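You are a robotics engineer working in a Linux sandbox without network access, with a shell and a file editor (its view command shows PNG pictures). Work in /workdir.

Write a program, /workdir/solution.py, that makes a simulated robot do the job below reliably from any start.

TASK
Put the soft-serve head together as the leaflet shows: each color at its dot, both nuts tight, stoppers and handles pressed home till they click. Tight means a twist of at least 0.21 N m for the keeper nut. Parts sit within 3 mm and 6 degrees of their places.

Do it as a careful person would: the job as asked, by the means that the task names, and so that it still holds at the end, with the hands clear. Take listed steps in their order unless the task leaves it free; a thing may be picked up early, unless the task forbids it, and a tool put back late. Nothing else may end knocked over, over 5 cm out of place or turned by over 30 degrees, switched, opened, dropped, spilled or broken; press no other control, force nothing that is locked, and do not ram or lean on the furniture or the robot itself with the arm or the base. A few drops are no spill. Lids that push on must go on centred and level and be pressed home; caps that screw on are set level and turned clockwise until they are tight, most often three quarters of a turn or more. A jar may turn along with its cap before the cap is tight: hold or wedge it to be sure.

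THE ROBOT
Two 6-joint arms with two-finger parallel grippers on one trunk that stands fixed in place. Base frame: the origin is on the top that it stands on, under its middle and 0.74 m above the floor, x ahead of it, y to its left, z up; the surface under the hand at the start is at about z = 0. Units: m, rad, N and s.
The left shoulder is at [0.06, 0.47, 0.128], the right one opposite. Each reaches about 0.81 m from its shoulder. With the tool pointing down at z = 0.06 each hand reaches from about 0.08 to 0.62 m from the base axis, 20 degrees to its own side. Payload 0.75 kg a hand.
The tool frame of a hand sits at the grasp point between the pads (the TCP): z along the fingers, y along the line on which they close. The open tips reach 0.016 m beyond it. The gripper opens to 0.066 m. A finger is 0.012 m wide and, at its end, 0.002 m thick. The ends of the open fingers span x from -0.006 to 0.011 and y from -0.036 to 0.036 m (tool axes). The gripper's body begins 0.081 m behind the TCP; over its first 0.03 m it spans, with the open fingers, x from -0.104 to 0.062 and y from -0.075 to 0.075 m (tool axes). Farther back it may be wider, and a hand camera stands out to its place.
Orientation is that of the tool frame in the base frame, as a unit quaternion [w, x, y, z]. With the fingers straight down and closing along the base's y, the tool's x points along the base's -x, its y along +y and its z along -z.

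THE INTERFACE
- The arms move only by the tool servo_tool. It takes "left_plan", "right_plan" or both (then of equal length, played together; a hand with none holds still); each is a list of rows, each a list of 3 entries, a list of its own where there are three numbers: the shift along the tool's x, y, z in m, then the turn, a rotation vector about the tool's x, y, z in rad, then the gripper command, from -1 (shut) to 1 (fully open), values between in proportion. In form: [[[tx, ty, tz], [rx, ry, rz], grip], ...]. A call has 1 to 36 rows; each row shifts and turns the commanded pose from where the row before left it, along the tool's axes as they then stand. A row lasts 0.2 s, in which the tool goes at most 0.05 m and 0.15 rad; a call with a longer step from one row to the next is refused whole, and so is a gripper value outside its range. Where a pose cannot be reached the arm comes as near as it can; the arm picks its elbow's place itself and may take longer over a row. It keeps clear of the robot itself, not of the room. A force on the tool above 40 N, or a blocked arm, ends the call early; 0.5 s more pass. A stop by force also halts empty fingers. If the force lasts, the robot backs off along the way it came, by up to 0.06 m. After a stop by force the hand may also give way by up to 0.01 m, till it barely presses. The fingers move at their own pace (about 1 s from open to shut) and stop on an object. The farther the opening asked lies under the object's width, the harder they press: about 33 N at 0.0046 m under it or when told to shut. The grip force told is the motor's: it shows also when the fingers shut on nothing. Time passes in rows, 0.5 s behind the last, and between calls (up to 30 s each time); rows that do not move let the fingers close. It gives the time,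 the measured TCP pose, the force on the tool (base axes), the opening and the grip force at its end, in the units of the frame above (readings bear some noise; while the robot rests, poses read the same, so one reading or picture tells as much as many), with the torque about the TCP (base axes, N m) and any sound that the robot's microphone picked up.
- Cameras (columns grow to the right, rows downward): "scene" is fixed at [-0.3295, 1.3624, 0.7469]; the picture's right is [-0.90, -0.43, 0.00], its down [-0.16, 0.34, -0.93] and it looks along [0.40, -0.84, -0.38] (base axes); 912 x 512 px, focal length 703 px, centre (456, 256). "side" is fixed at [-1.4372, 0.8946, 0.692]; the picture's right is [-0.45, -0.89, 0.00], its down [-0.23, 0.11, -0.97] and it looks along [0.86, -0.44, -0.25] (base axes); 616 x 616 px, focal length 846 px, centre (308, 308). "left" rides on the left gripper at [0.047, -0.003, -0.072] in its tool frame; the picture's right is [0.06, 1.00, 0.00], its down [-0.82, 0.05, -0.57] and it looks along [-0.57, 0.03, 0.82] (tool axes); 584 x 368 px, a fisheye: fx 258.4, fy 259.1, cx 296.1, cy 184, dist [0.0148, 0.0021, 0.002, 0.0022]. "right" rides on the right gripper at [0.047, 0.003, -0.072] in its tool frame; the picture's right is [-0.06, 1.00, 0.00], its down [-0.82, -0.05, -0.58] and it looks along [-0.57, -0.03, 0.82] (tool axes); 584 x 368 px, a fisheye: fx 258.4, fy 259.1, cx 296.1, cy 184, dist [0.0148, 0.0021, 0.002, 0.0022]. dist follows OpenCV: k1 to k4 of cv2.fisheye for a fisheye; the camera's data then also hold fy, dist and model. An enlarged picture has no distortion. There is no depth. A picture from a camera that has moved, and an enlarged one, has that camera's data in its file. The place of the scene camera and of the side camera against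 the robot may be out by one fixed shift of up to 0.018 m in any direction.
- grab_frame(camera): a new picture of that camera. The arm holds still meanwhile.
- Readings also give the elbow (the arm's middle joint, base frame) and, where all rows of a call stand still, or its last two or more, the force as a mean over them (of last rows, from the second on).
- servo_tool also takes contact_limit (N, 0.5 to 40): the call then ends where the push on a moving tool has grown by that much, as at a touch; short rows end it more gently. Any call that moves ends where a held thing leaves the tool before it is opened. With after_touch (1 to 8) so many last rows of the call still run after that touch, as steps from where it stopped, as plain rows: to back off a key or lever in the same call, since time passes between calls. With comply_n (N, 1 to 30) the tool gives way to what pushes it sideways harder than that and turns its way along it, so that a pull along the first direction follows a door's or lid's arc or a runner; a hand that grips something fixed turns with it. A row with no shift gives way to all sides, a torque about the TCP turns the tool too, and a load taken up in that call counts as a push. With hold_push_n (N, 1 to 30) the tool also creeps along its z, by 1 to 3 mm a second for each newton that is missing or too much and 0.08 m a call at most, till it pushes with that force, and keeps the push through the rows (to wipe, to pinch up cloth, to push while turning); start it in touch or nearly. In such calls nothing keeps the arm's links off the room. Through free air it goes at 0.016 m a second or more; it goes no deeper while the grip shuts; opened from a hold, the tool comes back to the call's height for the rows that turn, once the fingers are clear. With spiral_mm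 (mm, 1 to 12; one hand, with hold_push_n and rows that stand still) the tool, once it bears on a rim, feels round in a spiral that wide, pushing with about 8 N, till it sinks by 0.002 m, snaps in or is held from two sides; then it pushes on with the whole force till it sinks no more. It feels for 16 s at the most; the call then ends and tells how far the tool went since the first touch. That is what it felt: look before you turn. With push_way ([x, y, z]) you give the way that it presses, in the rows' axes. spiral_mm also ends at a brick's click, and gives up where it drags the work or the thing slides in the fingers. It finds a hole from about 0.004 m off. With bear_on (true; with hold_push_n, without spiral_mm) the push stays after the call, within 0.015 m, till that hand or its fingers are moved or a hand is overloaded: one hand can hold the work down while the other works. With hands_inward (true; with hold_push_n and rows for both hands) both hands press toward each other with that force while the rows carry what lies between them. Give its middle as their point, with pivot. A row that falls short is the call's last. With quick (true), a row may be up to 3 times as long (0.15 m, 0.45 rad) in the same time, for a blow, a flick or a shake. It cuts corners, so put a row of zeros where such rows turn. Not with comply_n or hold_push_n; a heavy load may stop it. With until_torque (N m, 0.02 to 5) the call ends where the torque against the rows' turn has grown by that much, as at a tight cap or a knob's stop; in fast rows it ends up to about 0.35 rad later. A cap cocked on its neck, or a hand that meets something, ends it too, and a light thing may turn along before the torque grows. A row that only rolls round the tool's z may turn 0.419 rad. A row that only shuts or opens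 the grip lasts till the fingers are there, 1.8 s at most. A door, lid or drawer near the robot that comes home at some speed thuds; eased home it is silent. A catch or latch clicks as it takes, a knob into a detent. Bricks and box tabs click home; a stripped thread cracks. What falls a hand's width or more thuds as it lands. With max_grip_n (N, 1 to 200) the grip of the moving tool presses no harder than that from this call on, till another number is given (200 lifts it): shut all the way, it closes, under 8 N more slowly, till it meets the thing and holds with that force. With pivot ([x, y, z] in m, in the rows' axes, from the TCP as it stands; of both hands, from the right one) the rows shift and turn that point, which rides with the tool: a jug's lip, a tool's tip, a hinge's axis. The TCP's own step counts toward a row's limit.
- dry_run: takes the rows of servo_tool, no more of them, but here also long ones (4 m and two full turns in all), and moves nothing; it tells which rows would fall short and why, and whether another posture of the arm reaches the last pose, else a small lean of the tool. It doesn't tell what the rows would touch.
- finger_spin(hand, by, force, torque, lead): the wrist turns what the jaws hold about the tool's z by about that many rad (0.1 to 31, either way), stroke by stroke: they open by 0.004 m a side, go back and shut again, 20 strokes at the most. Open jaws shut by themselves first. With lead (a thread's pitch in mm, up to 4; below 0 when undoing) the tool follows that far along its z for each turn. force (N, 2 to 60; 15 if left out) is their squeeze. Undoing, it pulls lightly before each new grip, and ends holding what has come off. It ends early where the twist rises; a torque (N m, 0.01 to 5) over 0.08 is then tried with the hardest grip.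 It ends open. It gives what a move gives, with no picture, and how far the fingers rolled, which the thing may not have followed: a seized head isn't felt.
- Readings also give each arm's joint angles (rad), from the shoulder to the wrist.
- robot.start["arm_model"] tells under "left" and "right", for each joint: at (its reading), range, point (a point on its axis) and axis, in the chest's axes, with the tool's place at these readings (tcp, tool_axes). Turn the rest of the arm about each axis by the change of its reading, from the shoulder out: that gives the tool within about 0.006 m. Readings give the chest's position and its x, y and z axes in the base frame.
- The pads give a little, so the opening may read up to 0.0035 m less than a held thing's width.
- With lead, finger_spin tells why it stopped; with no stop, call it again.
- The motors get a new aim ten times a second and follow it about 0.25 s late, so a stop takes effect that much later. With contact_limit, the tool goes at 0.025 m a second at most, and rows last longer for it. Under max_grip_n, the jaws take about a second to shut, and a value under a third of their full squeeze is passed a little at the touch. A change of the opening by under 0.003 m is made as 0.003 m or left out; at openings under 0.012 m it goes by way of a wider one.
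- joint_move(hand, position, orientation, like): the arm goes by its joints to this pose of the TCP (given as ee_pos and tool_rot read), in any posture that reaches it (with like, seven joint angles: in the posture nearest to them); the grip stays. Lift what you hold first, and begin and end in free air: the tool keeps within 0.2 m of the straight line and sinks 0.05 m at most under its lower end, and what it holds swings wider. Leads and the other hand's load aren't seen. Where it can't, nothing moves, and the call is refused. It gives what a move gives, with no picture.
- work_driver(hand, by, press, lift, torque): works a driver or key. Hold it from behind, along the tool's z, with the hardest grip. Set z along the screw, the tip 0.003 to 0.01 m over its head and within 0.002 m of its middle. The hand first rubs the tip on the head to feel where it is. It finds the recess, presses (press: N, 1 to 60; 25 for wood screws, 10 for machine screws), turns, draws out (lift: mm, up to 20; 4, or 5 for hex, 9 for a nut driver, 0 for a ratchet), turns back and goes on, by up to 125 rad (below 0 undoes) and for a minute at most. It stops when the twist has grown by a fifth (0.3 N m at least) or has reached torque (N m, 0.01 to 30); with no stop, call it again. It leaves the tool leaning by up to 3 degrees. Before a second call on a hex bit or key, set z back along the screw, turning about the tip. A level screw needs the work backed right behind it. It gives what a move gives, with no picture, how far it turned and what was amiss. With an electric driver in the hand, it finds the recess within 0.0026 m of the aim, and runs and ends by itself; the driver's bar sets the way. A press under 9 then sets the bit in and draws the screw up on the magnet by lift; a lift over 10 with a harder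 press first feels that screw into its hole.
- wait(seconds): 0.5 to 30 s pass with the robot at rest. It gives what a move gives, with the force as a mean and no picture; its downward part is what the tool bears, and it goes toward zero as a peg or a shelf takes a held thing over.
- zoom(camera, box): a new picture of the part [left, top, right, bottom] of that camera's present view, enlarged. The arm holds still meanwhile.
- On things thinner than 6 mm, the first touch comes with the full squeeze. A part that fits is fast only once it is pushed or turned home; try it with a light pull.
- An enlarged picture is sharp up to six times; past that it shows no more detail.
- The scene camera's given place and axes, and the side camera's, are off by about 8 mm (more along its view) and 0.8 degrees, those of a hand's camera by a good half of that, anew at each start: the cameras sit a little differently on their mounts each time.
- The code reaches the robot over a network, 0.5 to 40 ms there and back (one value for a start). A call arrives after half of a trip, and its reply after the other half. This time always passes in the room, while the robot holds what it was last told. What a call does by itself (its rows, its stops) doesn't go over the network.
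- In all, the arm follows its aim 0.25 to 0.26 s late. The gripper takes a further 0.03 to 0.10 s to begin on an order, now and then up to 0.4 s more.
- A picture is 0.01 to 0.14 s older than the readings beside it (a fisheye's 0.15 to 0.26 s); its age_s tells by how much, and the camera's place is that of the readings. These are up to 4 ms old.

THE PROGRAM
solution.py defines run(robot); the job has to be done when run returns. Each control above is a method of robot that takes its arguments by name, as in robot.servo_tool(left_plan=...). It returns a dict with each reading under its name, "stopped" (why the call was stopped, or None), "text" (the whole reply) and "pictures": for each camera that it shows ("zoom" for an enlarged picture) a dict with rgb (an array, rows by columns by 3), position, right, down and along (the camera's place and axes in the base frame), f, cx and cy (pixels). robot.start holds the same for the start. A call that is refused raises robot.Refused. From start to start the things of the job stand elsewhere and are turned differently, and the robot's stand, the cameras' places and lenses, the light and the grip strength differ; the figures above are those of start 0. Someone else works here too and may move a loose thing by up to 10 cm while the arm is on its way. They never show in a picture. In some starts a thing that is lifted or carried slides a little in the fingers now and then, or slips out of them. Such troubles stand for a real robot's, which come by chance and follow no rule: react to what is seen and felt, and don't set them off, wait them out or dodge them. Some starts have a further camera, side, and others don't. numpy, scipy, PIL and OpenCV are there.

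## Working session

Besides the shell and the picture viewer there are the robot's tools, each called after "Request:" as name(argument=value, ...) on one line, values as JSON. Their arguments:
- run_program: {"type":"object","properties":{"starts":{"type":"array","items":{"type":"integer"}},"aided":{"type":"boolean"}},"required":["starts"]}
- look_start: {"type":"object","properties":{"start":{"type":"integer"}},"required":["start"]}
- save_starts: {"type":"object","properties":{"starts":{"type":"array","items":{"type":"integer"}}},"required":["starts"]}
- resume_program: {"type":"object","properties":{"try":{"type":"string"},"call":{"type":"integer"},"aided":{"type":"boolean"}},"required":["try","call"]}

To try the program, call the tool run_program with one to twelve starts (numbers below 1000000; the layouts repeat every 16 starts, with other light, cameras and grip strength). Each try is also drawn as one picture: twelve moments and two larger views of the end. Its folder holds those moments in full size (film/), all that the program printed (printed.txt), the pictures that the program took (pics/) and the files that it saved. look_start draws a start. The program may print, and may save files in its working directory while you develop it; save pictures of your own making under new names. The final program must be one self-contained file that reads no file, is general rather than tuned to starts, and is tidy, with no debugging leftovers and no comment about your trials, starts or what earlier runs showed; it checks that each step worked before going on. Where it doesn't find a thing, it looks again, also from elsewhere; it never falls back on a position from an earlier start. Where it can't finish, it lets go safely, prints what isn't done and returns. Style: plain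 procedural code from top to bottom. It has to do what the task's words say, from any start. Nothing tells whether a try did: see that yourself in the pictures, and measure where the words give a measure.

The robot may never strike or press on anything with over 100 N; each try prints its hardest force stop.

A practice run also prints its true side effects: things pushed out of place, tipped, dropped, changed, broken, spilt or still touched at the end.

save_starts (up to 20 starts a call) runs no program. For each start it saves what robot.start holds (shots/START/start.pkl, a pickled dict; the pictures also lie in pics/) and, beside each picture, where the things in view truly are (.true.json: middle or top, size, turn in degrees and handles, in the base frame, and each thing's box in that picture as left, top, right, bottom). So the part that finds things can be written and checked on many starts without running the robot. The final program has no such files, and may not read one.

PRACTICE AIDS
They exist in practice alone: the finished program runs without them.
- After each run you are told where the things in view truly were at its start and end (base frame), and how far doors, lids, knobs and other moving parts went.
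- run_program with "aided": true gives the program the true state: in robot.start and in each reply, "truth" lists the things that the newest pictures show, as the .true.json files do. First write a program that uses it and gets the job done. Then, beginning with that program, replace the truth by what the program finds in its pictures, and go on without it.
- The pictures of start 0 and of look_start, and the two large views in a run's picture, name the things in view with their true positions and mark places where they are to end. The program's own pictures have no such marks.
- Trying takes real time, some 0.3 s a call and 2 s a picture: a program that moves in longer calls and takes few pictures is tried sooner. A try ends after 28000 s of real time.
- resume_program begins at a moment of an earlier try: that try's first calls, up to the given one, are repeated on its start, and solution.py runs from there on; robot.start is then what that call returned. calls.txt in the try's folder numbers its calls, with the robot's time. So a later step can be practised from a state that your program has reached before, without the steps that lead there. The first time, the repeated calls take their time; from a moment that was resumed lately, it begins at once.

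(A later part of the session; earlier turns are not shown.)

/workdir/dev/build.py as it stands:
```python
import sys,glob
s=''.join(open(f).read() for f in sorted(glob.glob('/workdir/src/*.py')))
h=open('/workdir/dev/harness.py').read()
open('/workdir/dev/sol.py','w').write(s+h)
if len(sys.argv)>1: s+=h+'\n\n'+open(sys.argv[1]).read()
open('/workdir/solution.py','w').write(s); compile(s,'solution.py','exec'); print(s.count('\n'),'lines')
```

```bash
cd /workdir && python3 dev/build.py exp/full.py && wc -l solution.py && cat src/00_header.py src/10_geometry.py src/15_solids.py src/20_motion.py
```

```text
2038 lines
2038 solution.py
"""Puts the soft-serve head together in the leaflet's order: stoppers, valves, springs, bar, nuts, handles."""
from itertools import permutations, product
from types import SimpleNamespace

import cv2
import numpy as np
from numpy.linalg import inv, norm
from scipy.optimize import least_squares
from scipy.spatial.transform import Rotation

X, Y, Z = np.eye(3)

# The arms
SIDE = {'left': 1, 'right': -1}
UPPER_ARM, FOREARM, HAND_LENGTH, ELBOW_BEND = 0.30585, 0.3, 0.1997, 0.19595
JOINT_LOW = np.array([-2.6, -1.5, 0.38, -2.2, 0.25, -2.98])
JOINT_HIGH = np.array([2.6, 1.15, 2.85, 2.2, 2.12, 2.98])
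STIFFNESS = np.array([70, 290, 330, 63, 120, 8])  # N m per rad
OPEN = 0.066
# The hand behind its fingers, in the tool's frame: rail, camera, mount (two blocks) and wrist, each with the radius of its corners
HAND_BLOCKS = (((-0.022, -0.076, -0.094), (0.022, 0.076, -0.064), 0.015), ((0.036, -0.016, -0.11), (0.066, 0.016, -0.068), 0.015),
               ((-0.106, -0.028, -0.13), (-0.02, 0.028, -0.098), 0.016), ((-0.124, -0.028, -0.16), (-0.06, 0.028, -0.118), 0.018),
               ((-0.04, -0.04, -0.24), (0.04, 0.04, -0.09), 0.04))
# How uncertain each arm is at the start: joint zeros, base shift, camera shift and camera turn
ERROR_SIZE = np.array([0.01] * 3 + [0.04] * 3 + [0.002] * 3 + [0.004] * 3 + [0.007] * 3)
WIDE = [110, 0, 480, 190]  # the part of a hand camera's view that the fingers leave free

# The head, in its own frame: origin on the table under the middle bore, x to the rear
HEAD_TOP, LEDGE_TOP, SHOULDER_TOP, STUD_TOP = 0.110, 0.100, 0.142, 0.164
BORES = (0.048, 0.0, -0.048)
STUDS = (0.098, -0.098)
PORTS = ((0.048, 0.062), (0.048, -0.062))
# For each kind of part: how high its foot is when it is home, and where it first meets what it goes into or onto
SEAT = {'stopper': 0.08, 'valve': 0.05, 'spring': 0.112, 'bar': SHOULDER_TOP, 'nut': 0.15, 'handle': 0.1645}
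MOUTH = {'stopper': LEDGE_TOP, 'valve': HEAD_TOP, 'spring': 0.178, 'bar': 0.178, 'nut': STUD_TOP, 'handle': 0.178}
# How far above its seat a part may come to rest and count as in, and the offsets (ahead, aside) tried where it doesn't
PLAY = {'stopper': 0.008, 'valve': 0.012, 'spring': 0.012, 'bar': 0.008, 'nut': 0.009, 'handle': 0.006}
OFFSETS = 0.0015 * np.array([(0, 0), (0, 0), (1, 0), (-1, 0), (0, 1), (0, -1), (2.2, 0), (-2.2, 0)])
FASTENED = ('stopper', 'nut', 'handle')
TOUCH, TIGHT = 6.5, 0.42  # readings in N and N m, which include the joints' friction

# The boards on either side: half width, and pegs and sockets as x, y, radius and top
BOARD_TOP = 0.008
BOARDS = {'left': (0.09, [(0.042, y, 0.018, 0.028) for y in (-0.056, 0, 0.056)] + [(-0.042, y, 0.005, 0.02) for y in (-0.056, 0, 0.056)]),
          'right': (0.10, [(0.042, y, 0.005, 0.02) for y in (-0.06, 0, 0.06)] + [(-0.042, y, 0.01, 0.029) for y in (0.024, 0.072)]
                    + [(-0.042, y, 0.003, 0.018) for y in (-0.024, -0.072)])}
LEAFLET_LEAN = 0.628
BAR_REST = 0.014

# The round parts, from the bottom up: height and radius in mm, and the tint of the band that begins there
PROFILES = {
    'stopper': ((0, 0, 'white'), (0, 4.5, 'white'), (1.5, 6, 'white'), (9.2, 6, 'black'), (10.8, 6, 'white'), (20, 6, 'own'),
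                (20, 9, 'own'), (38, 9, 'own'), (40, 7, 'own'), (40, 0, '')),
    'valve': ((0, 0, 'white'), (0, 12, 'white'), (2, 14, 'white'), (54, 14, 'own'), (61, 14, 'own'), (62, 13, 'own'),
              (62, 6, 'own'), (126, 6, 'own'), (128, 4, 'own'), (128, 0, '')),
    'spring': ((0, 0, 'own'), (0, 11, 'own'), (29, 11, 'own'), (29, 0, '')),
    'nut': ((0, 0, 'hole'), (0, 4.3, 'own'), (0, 9.5, 'own'), (4, 9.5, 'own'), (4, 13.1, 'own'), (20, 13.1, 'own'),
            (20, 4.3, 'hole'), (20, 0, '')),
    'handle': ((0, 0, ''), (0, 6.2, 'metal'), (0, 9.7, 'metal'), (14, 9.7, 'own'), (14, 9.45, 'own'), (52, 13, 'own'),
               (62, 13, 'own'), (67, 9, 'own'), (67, 0, '')),
}
VALVE_RINGS = (0.01, 0.046)
TINT_RANK = ('', 'metal', 'white', 'own', 'black', 'hole')  # an edge between two tints is known by the later one
# Ranges of hue, in degrees, and of saturation
COLOURS = {'red': (-12, 11, 0.42, 2), 'brown': (9, 72, 0.19, 0.63), 'yellow': (38, 68, 0.55, 2), 'blue': (190, 235, 0.36, 2),
           'green': (105, 155, 0.28, 2)}

FLAVOURS = ('brown', 'blue', 'yellow')
LEAST_LIKENESS = {'stopper': 0.5, 'valve': 0.58, 'spring': 0.45, 'bar': 0.5, 'nut': 0.85, 'handle': 0.6}
SEATED_LIKENESS = {'stopper': 0.3, 'valve': 0.2, 'spring': 0.25, 'bar': 0.23, 'nut': 0.55, 'handle': 0.28}

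# Where parts are held, at which angles to their axis, and how far they are lifted before they travel
GRASP_HEIGHT = {'stopper': 0.031, 'valve': 0.112, 'spring': 0.016, 'bar': 0.004, 'nut': 0.013, 'handle': 0.055}
GRASP_ANGLES = {kind: (0, 15, 25, 35, 45, 52, 60, 75, 90, 110, 135, -15, -30, -45, -60, -75, -90, -110, -135) for kind in PROFILES}
GRASP_ANGLES['bar'] = (0, 10, 20, 27, 35, 42, -10, -20, -30)
# How far the fingertips reach past that place, the gap beside each open finger, and what that costs
GRASP_DEPTHS = ((0.014, 0.005, 0), (0.009, 0.005, 0.12), (0.005, 0.005, 0.22), (0.0025, 0.0025, 1.6))
LIFT = 0.04
TURNING_HEIGHT = 0.025  # of the TCP over a nut's seat
# The angles at which parts may be held while they are fitted, each with a cost that is high where the camera sees them badly
FITTING_ANGLES = {'stopper': ((-68, 2), (-10, 2), (0, 0), (68, 0)), 'handle': ((-68, 2), (-10, 2), (0, 0), (68, 0)),
                  'valve': ((-68, 1.5), (-15, 1.2), (0, 0.4), (15, 0), (25, 0), (68, 0.7)), 'nut': ((-22, 1.2), (-3, 0), (3, 0), (22, 0.8)),
                  'spring': ((-68, 0.3), (-10, 0.3), (0, 0), (68, 0)), 'bar': ((-45, 0.3), (-10, 0.3), (0, 0), (55, 0))}

# The stretch of table that is searched, cell by cell
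CELL = 0.002
TABLE_X, TABLE_Y = np.meshgrid(np.arange(-0.02, 0.66, CELL), np.arange(-0.6, 0.66, CELL), indexing='ij')

arms = {}
world = SimpleNamespace()
rng = np.random.default_rng(0)


class Setback(Exception):
    """A step didn't go as planned."""


# ---------------------------------------------------------------- geometry

def unit(v):
    return v / (np.linalg.norm(v, axis=-1, keepdims=True) + 1e-12)


def turn(rotvec):
    """Rotation matrices of rotation vectors, with any leading dimensions."""
    rotvec = np.array(rotvec, float)
    return Rotation.from_rotvec(rotvec.reshape(-1, 3)).as_matrix().reshape(rotvec.shape + (3,))


def about(axis, angle):
    return turn(np.multiply.outer(angle, axis))


def frame(rot=np.eye(3), at=(0.0, 0.0, 0.0)):
    rot, at = np.asarray(rot, float), np.asarray(at, float)
    out = np.zeros(np.broadcast_shapes(rot.shape[:-2], at.shape[:-1]) + (4, 4))
    out[..., :3, :3], out[..., :3, 3], out[..., 3, 3] = rot, at, 1.0
    return out


def shifted(pose, by):
    return frame(at=by) @ pose


def from_vector(v):
    v = np.asarray(v, float)
    return frame(turn(v[..., 3:]), v[..., :3])


def to_vector(pose):
    rotvec = Rotation.from_matrix(pose[..., :3, :3].reshape(-1, 3, 3)).as_rotvec()
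    return np.concatenate([pose[..., :3, 3], rotvec.reshape(pose.shape[:-2] + (3,))], -1)


def place(pose, points):
    """Points given in a frame (or in many frames), in that frame's parent."""
    return np.asarray(points, float) @ np.swapaxes(pose[..., :3, :3], -1, -2) + pose[..., None, :3, 3]


def spot(pose, point):
    return pose[..., :3, :3] @ np.asarray(point, float) + pose[..., :3, 3]


def upright(x, y, z=0.0, yaw=0.0):
    return frame(about(Z, yaw), np.stack(np.broadcast_arrays(x, y, z), -1))


def hand_pose(at, heading, lean):
    """Fingers down and leaning toward a heading; a positive lean lowers the camera's side."""
    return frame(about(Z, heading) @ about(Y, np.pi - np.asarray(lean, float)), at)


def grid(*axes):
    return [a.ravel() for a in np.meshgrid(*axes, indexing='ij')]


# ---------------------------------------------------------------- kinematics

def other_hand(hand):
    return 'left' if hand == 'right' else 'right'


def parking_pose(hand):
    return hand_pose([0.27, 0.51 * SIDE[hand], 0.36], 0.15 * SIDE[hand], 0.0)


def shoulder(hand):
    return np.array([0.06, 0.47 * SIDE[hand], 0.128])


def arm_points(hand, q):
    """Elbow, wrist and tool pose at joint angles q (any leading dimensions)."""
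    base = about(Z, q[..., 0])
    elbow = shoulder(hand) + UPPER_ARM * (base @ about(Y, q[..., 1] + ELBOW_BEND))[..., 2]
    rot = base @ about(Y, q[..., 1] + q[..., 2])
    wrist = elbow + FOREARM * rot[..., 2]
    rot = rot @ about(Z, q[..., 3]) @ about(Y, q[..., 4]) @ about(Z, q[..., 5])
    return elbow, wrist, frame(rot, wrist + HAND_LENGTH * rot[..., 2])


def forward(hand, q):
    return arm_points(hand, q)[2]


def inverse(hand, pose):
    """Joint angles, elbow up, for tool poses; beyond reach the arm is stretched toward them."""
    w = pose[..., :3, 3] - HAND_LENGTH * pose[..., :3, 2] - shoulder(hand)
    d = np.linalg.norm(w, axis=-1)
    pitch = np.arctan2(np.hypot(w[..., 0], w[..., 1]), w[..., 2])
    upper = pitch - np.arccos(np.clip((UPPER_ARM**2 + d * d - FOREARM**2) / (2 * UPPER_ARM * d), -1, 1))
    fore = pitch + np.arccos(np.clip((FOREARM**2 + d * d - UPPER_ARM**2) / (2 * FOREARM * d), -1, 1))
    waist = np.arctan2(w[..., 1], w[..., 0])
    r = np.swapaxes(about(Z, waist) @ about(Y, fore), -1, -2) @ pose[..., :3, :3]
    return np.stack([waist, upper - ELBOW_BEND, fore - upper + ELBOW_BEND, np.arctan2(r[..., 1, 2], r[..., 0, 2]),
                     np.arccos(np.clip(r[..., 2, 2], -1, 1)), np.arctan2(r[..., 2, 1], -r[..., 2, 0])], -1)


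def joint_room(q):
    """How far the nearest joint is from the end of its useful range; negative outside it."""
    return np.minimum(q - JOINT_LOW, JOINT_HIGH - q).min(-1)


def true_pose(hand, q, errors=None):
    """Where the tool really is when the motors read q."""
    errors = arms[hand].errors if errors is None else errors
    return shifted(forward(hand, q + errors[:6]), errors[6:9])


def joints_for(hand, pose):
    """What the motors read when the tool really is at this pose."""
    errors = arms[hand].errors
    return inverse(hand, shifted(pose, -errors[6:9])) - errors[:6]


# ---------------------------------------------------------------- solids

def box(pose, low, high):
    low, high = np.array(low), np.array(high)
    return pose @ frame(at=(low + high) / 2), (high - low) / 2, False


def rod(pose, x, y, bottom, top, radius):
    return pose @ frame(at=(x, y, (bottom + top) / 2)), np.array([radius, radius, (top - bottom) / 2]), True


def gap(solid, points):
    """Distances of points from a solid; negative inside it."""
    pose, half, is_round = solid
    d = np.abs((points - pose[:3, 3]) @ pose[:3, :3])
    d = np.stack([np.hypot(d[..., 0], d[..., 1]), d[..., 2]], -1) - half[1:] if is_round else d - half
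    return norm(np.maximum(d, 0), axis=-1) + np.minimum(d.max(-1), 0)


def skin(solid):
    """Points spread through a solid."""
    pose, half, is_round = solid
    points = np.stack(grid(*[np.linspace(-1, 1, 7)] * 3), 1)
    if is_round:
        points[:, :2] /= np.maximum(norm(points[:, :2], axis=1, keepdims=True), 1)
    return place(pose, points * half)


def in_sight(eyes, points, solids):
    """Whether no solid stands between eyes and points."""
    if not solids:
        return np.ones(np.broadcast_shapes(eyes.shape, points.shape)[:-1], bool)
    steps = np.geomspace(0.002, 0.2, 22).reshape((-1,) + (1,) * max(eyes.ndim, points.ndim))
    path = points + np.minimum(steps, norm(eyes - points, axis=-1, keepdims=True)) * unit(eyes - points)
    clear = np.ones(path.shape[1:-1], bool)
    for solid in solids:
        clear &= gap(solid, path).min(0) > -0.0005
    return clear


def profile_of(kind):
    """Heights and radii of a round part's corners."""
    return np.array([corner[:2] for corner in PROFILES[kind]]).T / 1000


def length(kind):
    return 0.008 if kind == 'bar' else PROFILES[kind][-1][0] / 1000


def middle(part):
    return spot(part.pose, length(part.kind) / 2 * Z)


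def part_solids(kind, pose):
    if kind == 'bar':
        return [box(pose, (-0.015, -0.112, 0), (0.015, 0.112, 0.008))]
    z, r = profile_of(kind)
    return [rod(pose, 0, 0, z[k], z[k + 1], max(r[k], r[k + 1])) for k in range(len(z) - 1) if z[k + 1] - z[k] > 0.0019]


def head_solids():
    head = world.head
    return ([box(head, (-0.028, -0.112, 0), (0.028, 0.112, HEAD_TOP)), box(head, (0.028, -0.112, 0), (0.066, 0.112, LEDGE_TOP)),
             box(head, (0.066, -0.096, 0.015), (0.082, 0.096, 0.096)), box(head, (-0.041, -0.13, 0), (0.079, 0.13, 0.004))]
            + [rod(head, 0, y, HEAD_TOP, SHOULDER_TOP, 0.009) for y in STUDS]
            + [rod(head, 0, y, SHOULDER_TOP, STUD_TOP, 0.004) for y in STUDS])


def robot_solids():
    """The arms' feet and the camera pole."""
    base = np.eye(4)
    solids = [rod(base, 0, 0, 0, 0.075, 0.055), rod(frame(about(Y, -0.4), 0.08 * Z), 0, 0, -0.03, 0.7, 0.04)]
    for hand in SIDE:
        x, y, _ = shoulder(hand)
        solids += [rod(base, x, y, 0, 0.012, 0.11), rod(base, x, y, 0, 0.17, 0.072), box(base, (-0.16, y - 0.06, 0), (x, y + 0.06, 0.07))]
    return solids


def leaflet_solids(pose):
    """The leaflet leans back from its lower edge, where its frame lies."""
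    return [box(pose @ frame(about(Y, LEAFLET_LEAN)), (0, -0.21, 0), (0.03, 0.21, 0.327)), box(pose, (0.05, -0.21, 0), (0.2, 0.21, 0.06))]


def board_solids(hand, pose):
    half, pegs = BOARDS[hand]
    return [box(pose, (-0.085, -half, 0), (0.085, half, BOARD_TOP))] + [rod(pose, x, y, 0, top, r) for x, y, r, top in pegs]


def rest_solids(pose):
    """The rest under the bar: two cross pieces and a low spine."""
    return [box(pose, (-0.022, y - 0.007, -BAR_REST), (0.022, y + 0.007, 0)) for y in (-0.07, 0.07)] + [box(pose, (-0.005, -0.07, -BAR_REST), (0.005, 0.07, -0.008))]


def widened(solid, by):
    pose, half, is_round = solid
    return pose, half + [by, by, 0], is_round


def finger_points(opening):
    """Corners and edge points of one finger and then the other, in the tool's frame."""
    z, across, outer = grid([0.016, 0.009, 0.002, -0.006, -0.016, -0.028, -0.042, -0.056], np.linspace(-1, 1, 5), [0, 1])
    one = np.stack([0.003 + across * (0.006 + 0.42 * (0.016 - z)), opening / 2 + outer * (0.002 + 0.3 * (0.016 - z)), z], 1)
    return np.stack([one, one * [1, -1, 1]])


def link(start, end, radius):
    way = unit(end - start)
    return rod(frame(turn(unit(np.cross(Z, way)) * np.arccos(way[2])), start), 0, 0, -radius, norm(end - start) + radius, radius)


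def arm_solids(hand, q):
    elbow, wrist, pose = arm_points(hand, q)
    return [link(shoulder(hand), elbow, 0.055), link(elbow, wrist, 0.04), box(pose, (-0.125, -0.08, -0.2), (0.065, 0.08, -0.06)),
            box(pose, (-0.03, -0.06, -0.06), (0.035, 0.06, 0.016))]


def fixed_solids():
    """All that is known to stand on the table, but for the loose parts."""
    return head_solids() + robot_solids() + [solid for solids in world.fixtures.values() for solid in solids]


def loose_solids(but=None):
    return [solid for part in world.parts if part is not but and part.pose is not None for solid in part_solids(part.kind, part.pose)]


def balls(low, high, radius):
    """Balls (x, y, z, radius) that fill a box."""
    axes = [np.linspace(a + radius, b - radius, int((b - a - 2 * radius) / (1.5 * radius) + 1.99)) for a, b in zip(low, high)]
    return np.stack(grid(*axes, [radius]), 1)


def rim(low, high):
    """Small balls along the edges of a box's top face."""
    x, y = grid(*[np.linspace(a, b, int((b - a) / 0.012) + 2) for a, b in zip(low[:2], high)])
    edge = np.isin(x, (low[0], high[0])) | np.isin(y, (low[1], high[1]))
    return np.stack(np.broadcast_arrays(x[edge], y[edge], high[2], 0.002), 1)


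def hand_balls(opening):
    """The hand in the tool's frame, from the fingertips up; all but the fingers has some room to spare."""
    fingers = finger_points(opening).swapaxes(0, 1).reshape(-1, 3)
    body = np.vstack([balls(*block) + [0, 0, 0, 0.004] for block in HAND_BLOCKS] + [rim(low, high) for low, high, _ in HAND_BLOCKS[:-1]])
    return np.vstack([np.c_[fingers, np.zeros(len(fingers))], body])


def part_balls(kind, pose):
    if kind == 'bar':
        local = balls((-0.015, -0.112, -0.002), (0.015, 0.112, 0.01), 0.006)
    else:
        heights = np.arange(0.006, length(kind) - 0.003, 0.007)
        local = np.stack([0 * heights, 0 * heights, heights, np.interp(heights, *profile_of(kind))], 1)
    return np.c_[place(pose, local[:, :3]), local[:, 3]]


def clearance(hand, q, shape, solids):
    """How near an arm, with this shape at its end, comes to the table, itself or a solid, for each row of joint angles."""
    elbow, wrist, poses = arm_points(hand, q)
    points, radii = place(poses, shape[:, :3]), shape[:, 3]
    upper, out = (elbow - shoulder(hand))[:, None], points - shoulder(hand)
    own = norm(out - upper * np.clip((out * upper).sum(-1, keepdims=True) / UPPER_ARM ** 2, 0, 1), axis=-1) - 0.05
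    least = (np.minimum(points[..., 2], own) - radii).min(1)
    forearm = np.linspace(elbow, wrist, 6, axis=1)
    for solid in solids:
        near = gap(solid, poses[:, :3, 3] - 0.08 * poses[:, :3, 2]) < 0.22
        if near.any():
            least[near] = np.minimum(least[near], (gap(solid, points[near]) - radii).min(1))
        if solid[1].max() > 0.1:
            least = np.minimum(least, gap(solid, forearm).min(1) - 0.045)
    return least


def obstacles(hand, but=None):
    """All that a hand has to keep off, the walls and the room that hasn't been searched included."""
    base, other = np.eye(4), other_hand(hand)
    room = [box(base, (0.69, -1, 0), (1, 1, 1)), box(base, (-1, -1, 0), (1, -0.66, 1)), box(base, (0.6, -1, 0), (1, 1, 0.08))]
    return room + world.unsearched + fixed_solids() + loose_solids(but) + arm_solids(other, joints_for(other, parking_pose(other)))


# ---------------------------------------------------------------- moving

def note(reply):
    """Keeps the readings of a reply; a click means that the held part has gone home."""
    clicked = any('snap' in line or 'click' in line for line in reply['text'].splitlines() if line.startswith('heard'))
    for hand, arm in arms.items():
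        w, x, y, z = reply[hand + '_tool_rot']
        arm.read = frame(Rotation.from_quat([x, y, z, w]).as_matrix(), reply[hand + '_ee_pos'])
        arm.q = inverse(hand, arm.read)
        arm.width = reply[hand + '_width']
        arm.force = np.array(reply.get(hand + '_mean force', reply[hand + '_contact_force']))
        arm.torque = np.array(reply[hand + '_wrist_torque'])
        if clicked and arm.part is not None and arm.part.kind != 'nut':
            arm.part.fast = True
    return reply


def tool(hand):
    return true_pose(hand, arms[hand].q)


def play(hand, poses, **options):
    """Sends the commanded pose through poses (as the motors read them), one row each; False if a torque limit ended it."""
    arm = arms[hand]
    for first in range(0, len(poses), 36):
        chunk = np.array([arm.command, *poses[first:first + 36]])
        grip = float(np.clip(2 * arm.opening / OPEN - 1, -1, 1))
        rows = [[step[:3].tolist(), step[3:].tolist(), grip] for step in to_vector(inv(chunk[:-1]) @ chunk[1:])]
        reply = note(world.robot.servo_tool(**{hand + '_plan': rows}, **options))
        arm.command = arm.read if reply['stopped'] else chunk[-1]
        arm.astray |= bool(reply['stopped']) or 'out of reach' in reply['text']
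        if reply['stopped'] and 'until_torque' in options and 'torque' in reply['stopped']:
            return False
        if reply['stopped'] or (arm.part is not None and arm.opening == 0 and not still_holds(hand)):
            raise Setback(reply['stopped'] or 'the part has slipped out')
    return True


def still_holds(hand):
    return arms[hand].width > 0.6 * arms[hand].held_width


def straight(start, end, step=0.04):
    shift, spin = end[:3, 3] - start[:3, 3], to_vector(inv(start) @ end)[3:]
    count = int(max(1, np.ceil(norm(shift) / step), np.ceil(norm(spin) / 0.14)))
    part = np.arange(1, count + 1)[:, None] / count
    return list(frame(start[:3, :3] @ turn(part * spin), start[:3, 3] + part * shift))


def joint_rows(hand, route):
    """Tool poses, a row apart, along straight lines in joint space."""
    rows = []
    for a, b in zip(route, route[1:]):
        fine = forward(hand, np.linspace(a, b, 41))
        steps = to_vector(inv(fine[:-1]) @ fine[1:])
        cost = np.maximum(norm(steps[:, :3], axis=1) / 0.044, norm(steps[:, 3:], axis=1) / 0.135)
        along = np.r_[0, np.cumsum(cost + 1e-9)]
        part = np.interp(np.linspace(0, along[-1], int(along[-1]) + 2)[1:], along, np.linspace(0, 1, 41))
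        rows += list(forward(hand, a + part[:, None] * (b - a)))
    return rows


def follow(hand, pose, step=0.03, rest=0):
    """Takes the tool along a straight line to a true pose, allowing for how far it now trails its command."""
    arm = arms[hand]
    end = forward(hand, joints_for(hand, pose) + inverse(hand, arm.command) - arm.q)
    play(hand, straight(arm.command, end, step) + [end] * rest)


def nudge(hand, by, step):
    play(hand, straight(arms[hand].command, shifted(arms[hand].command, by), step))


def above(hand, pose, height):
    """A tool pose, raised by a height or by as much of it as the arm reaches."""
    poses = shifted(pose, np.linspace(height, 0, 25)[:, None] * Z)
    reached = np.flatnonzero(joint_room(joints_for(hand, poses)) > -0.04)
    return poses[reached[0] if len(reached) else -1]


def rise(hand, height):
    follow(hand, above(hand, tool(hand), height), step=0.012, rest=2)


def roll(hand, by, step, **options):
    count = int(abs(by) / step) + 1
    return play(hand, arms[hand].command @ frame(about(Z, np.linspace(0, by, count + 1)[1:])), **options)


def set_fingers(hand, opening):
    arms[hand].opening = opening
    play(hand, [arms[hand].command])


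def go_by_joints(hand, pose):
    """Takes an arm that is in free air to a pose, elbow up, whatever its posture and its last command are."""
    x, y, z, w = Rotation.from_matrix(pose[:3, :3]).as_quat().tolist()
    like = np.insert(inverse(hand, pose) * [-SIDE[hand], 1, 1, -SIDE[hand], 1, -SIDE[hand]], 2, 0.0)
    note(world.robot.joint_move(hand=hand, position=pose[:3, 3].tolist(), orientation=[w, x, y, z], like=like.tolist()))
    arms[hand].command, arms[hand].astray = pose, False


def swing(hand, route, rest=0):
    """Takes the arm through joint angles."""
    rows = joint_rows(hand, [inverse(hand, arms[hand].command), *route])
    arms[hand].parked = False
    play(hand, rows + rows[-1:] * rest)
    if np.abs(arms[hand].q - route[-1]).max() > 0.2:
        arms[hand].astray = True
        raise Setback('the arm fell short')


def carried_shape(hand):
    arm = arms[hand]
    shape = hand_balls(max(arm.width, arm.opening))
    shape = np.vstack([shape[:160].reshape(8, 5, 4, 4)[:, ::2].reshape(-1, 4), shape[160:]])
    return shape if arm.part is None else np.vstack([shape, part_balls(arm.part.kind, arm.held)])


def find_route(hand, goal):
    """Joint angles to pass through to a goal, well clear of everything; None if there is no such way."""
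    shape, solids = carried_shape(hand), obstacles(hand, arms[hand].part)
    ends = np.array([arms[hand].q, goal])
    ends_at, ends_clear = forward(hand, ends), clearance(hand, ends + arms[hand].errors[:6], shape, solids)

    def is_free(route):
        q = np.vstack([np.linspace(a, b, int(np.abs((b - a) * [60, 60, 45, 25, 25, 15]).max()) + 2) for a, b in zip(route, route[1:])])
        away = norm(forward(hand, q)[:, None, :3, 3] - ends_at[:, :3, 3], axis=2)
        wanted = np.minimum((np.minimum(ends_clear, 0.012) - 0.003 + 0.25 * away).min(1), 0.028)
        return all(np.all(clearance(hand, q[k::4] + arms[hand].errors[:6], shape, solids) > wanted[k::4]) for k in range(min(4, len(q))))

    def raised(pose, height, inward):
        at = pose[:3, 3] + (shoulder(hand) - pose[:3, 3]) * [inward, inward, 0]
        return np.clip(inverse(hand, frame(pose[:3, :3], [at[0], at[1], max(at[2], height)])), JOINT_LOW, JOINT_HIGH)

    routes = [ends]
    for height, inward in zip(*grid((0.14, 0.22, 0.28, 0.34), (0, 0.1, 0.25))):
        first, last = (raised(pose, height, inward) for pose in ends_at)
        routes += [[ends[0], first, goal], [ends[0], last, goal], [ends[0], first, last, goal]]
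    for _ in range(150):
        first, last = (raised(shifted(pose, 0.02 * rng.normal(size=3)), rng.uniform(0.1, 0.34), rng.uniform(-0.05, 0.15)) for pose in ends_at)
        between = np.clip((first + last) / 2 + rng.normal(size=6) * 0.3 - [0, 0.2, 0, 0, 0, 0], JOINT_LOW, JOINT_HIGH)
        routes.append([ends[0], first, between, last, goal])
    return next((route[1:] for route in routes if is_free(route)), None)


def travel(hand, goal, rest=0):
    """Takes an arm to joint angles, with the other one out of the way."""
    if not arms[other_hand(hand)].parked:
        park(other_hand(hand))
    move_freely(hand, goal, rest)


def move_freely(hand, goal, rest=0):
    if arms[hand].astray:
        go_by_joints(hand, forward(hand, np.clip(arms[hand].q, JOINT_LOW, JOINT_HIGH)))
    route = find_route(hand, goal)
    if route is None:
        raise Setback('no free way for the arm')
    swing(hand, route, rest)


def park(hand):
    move_freely(hand, joints_for(hand, parking_pose(hand)))
    arms[hand].parked = True
```

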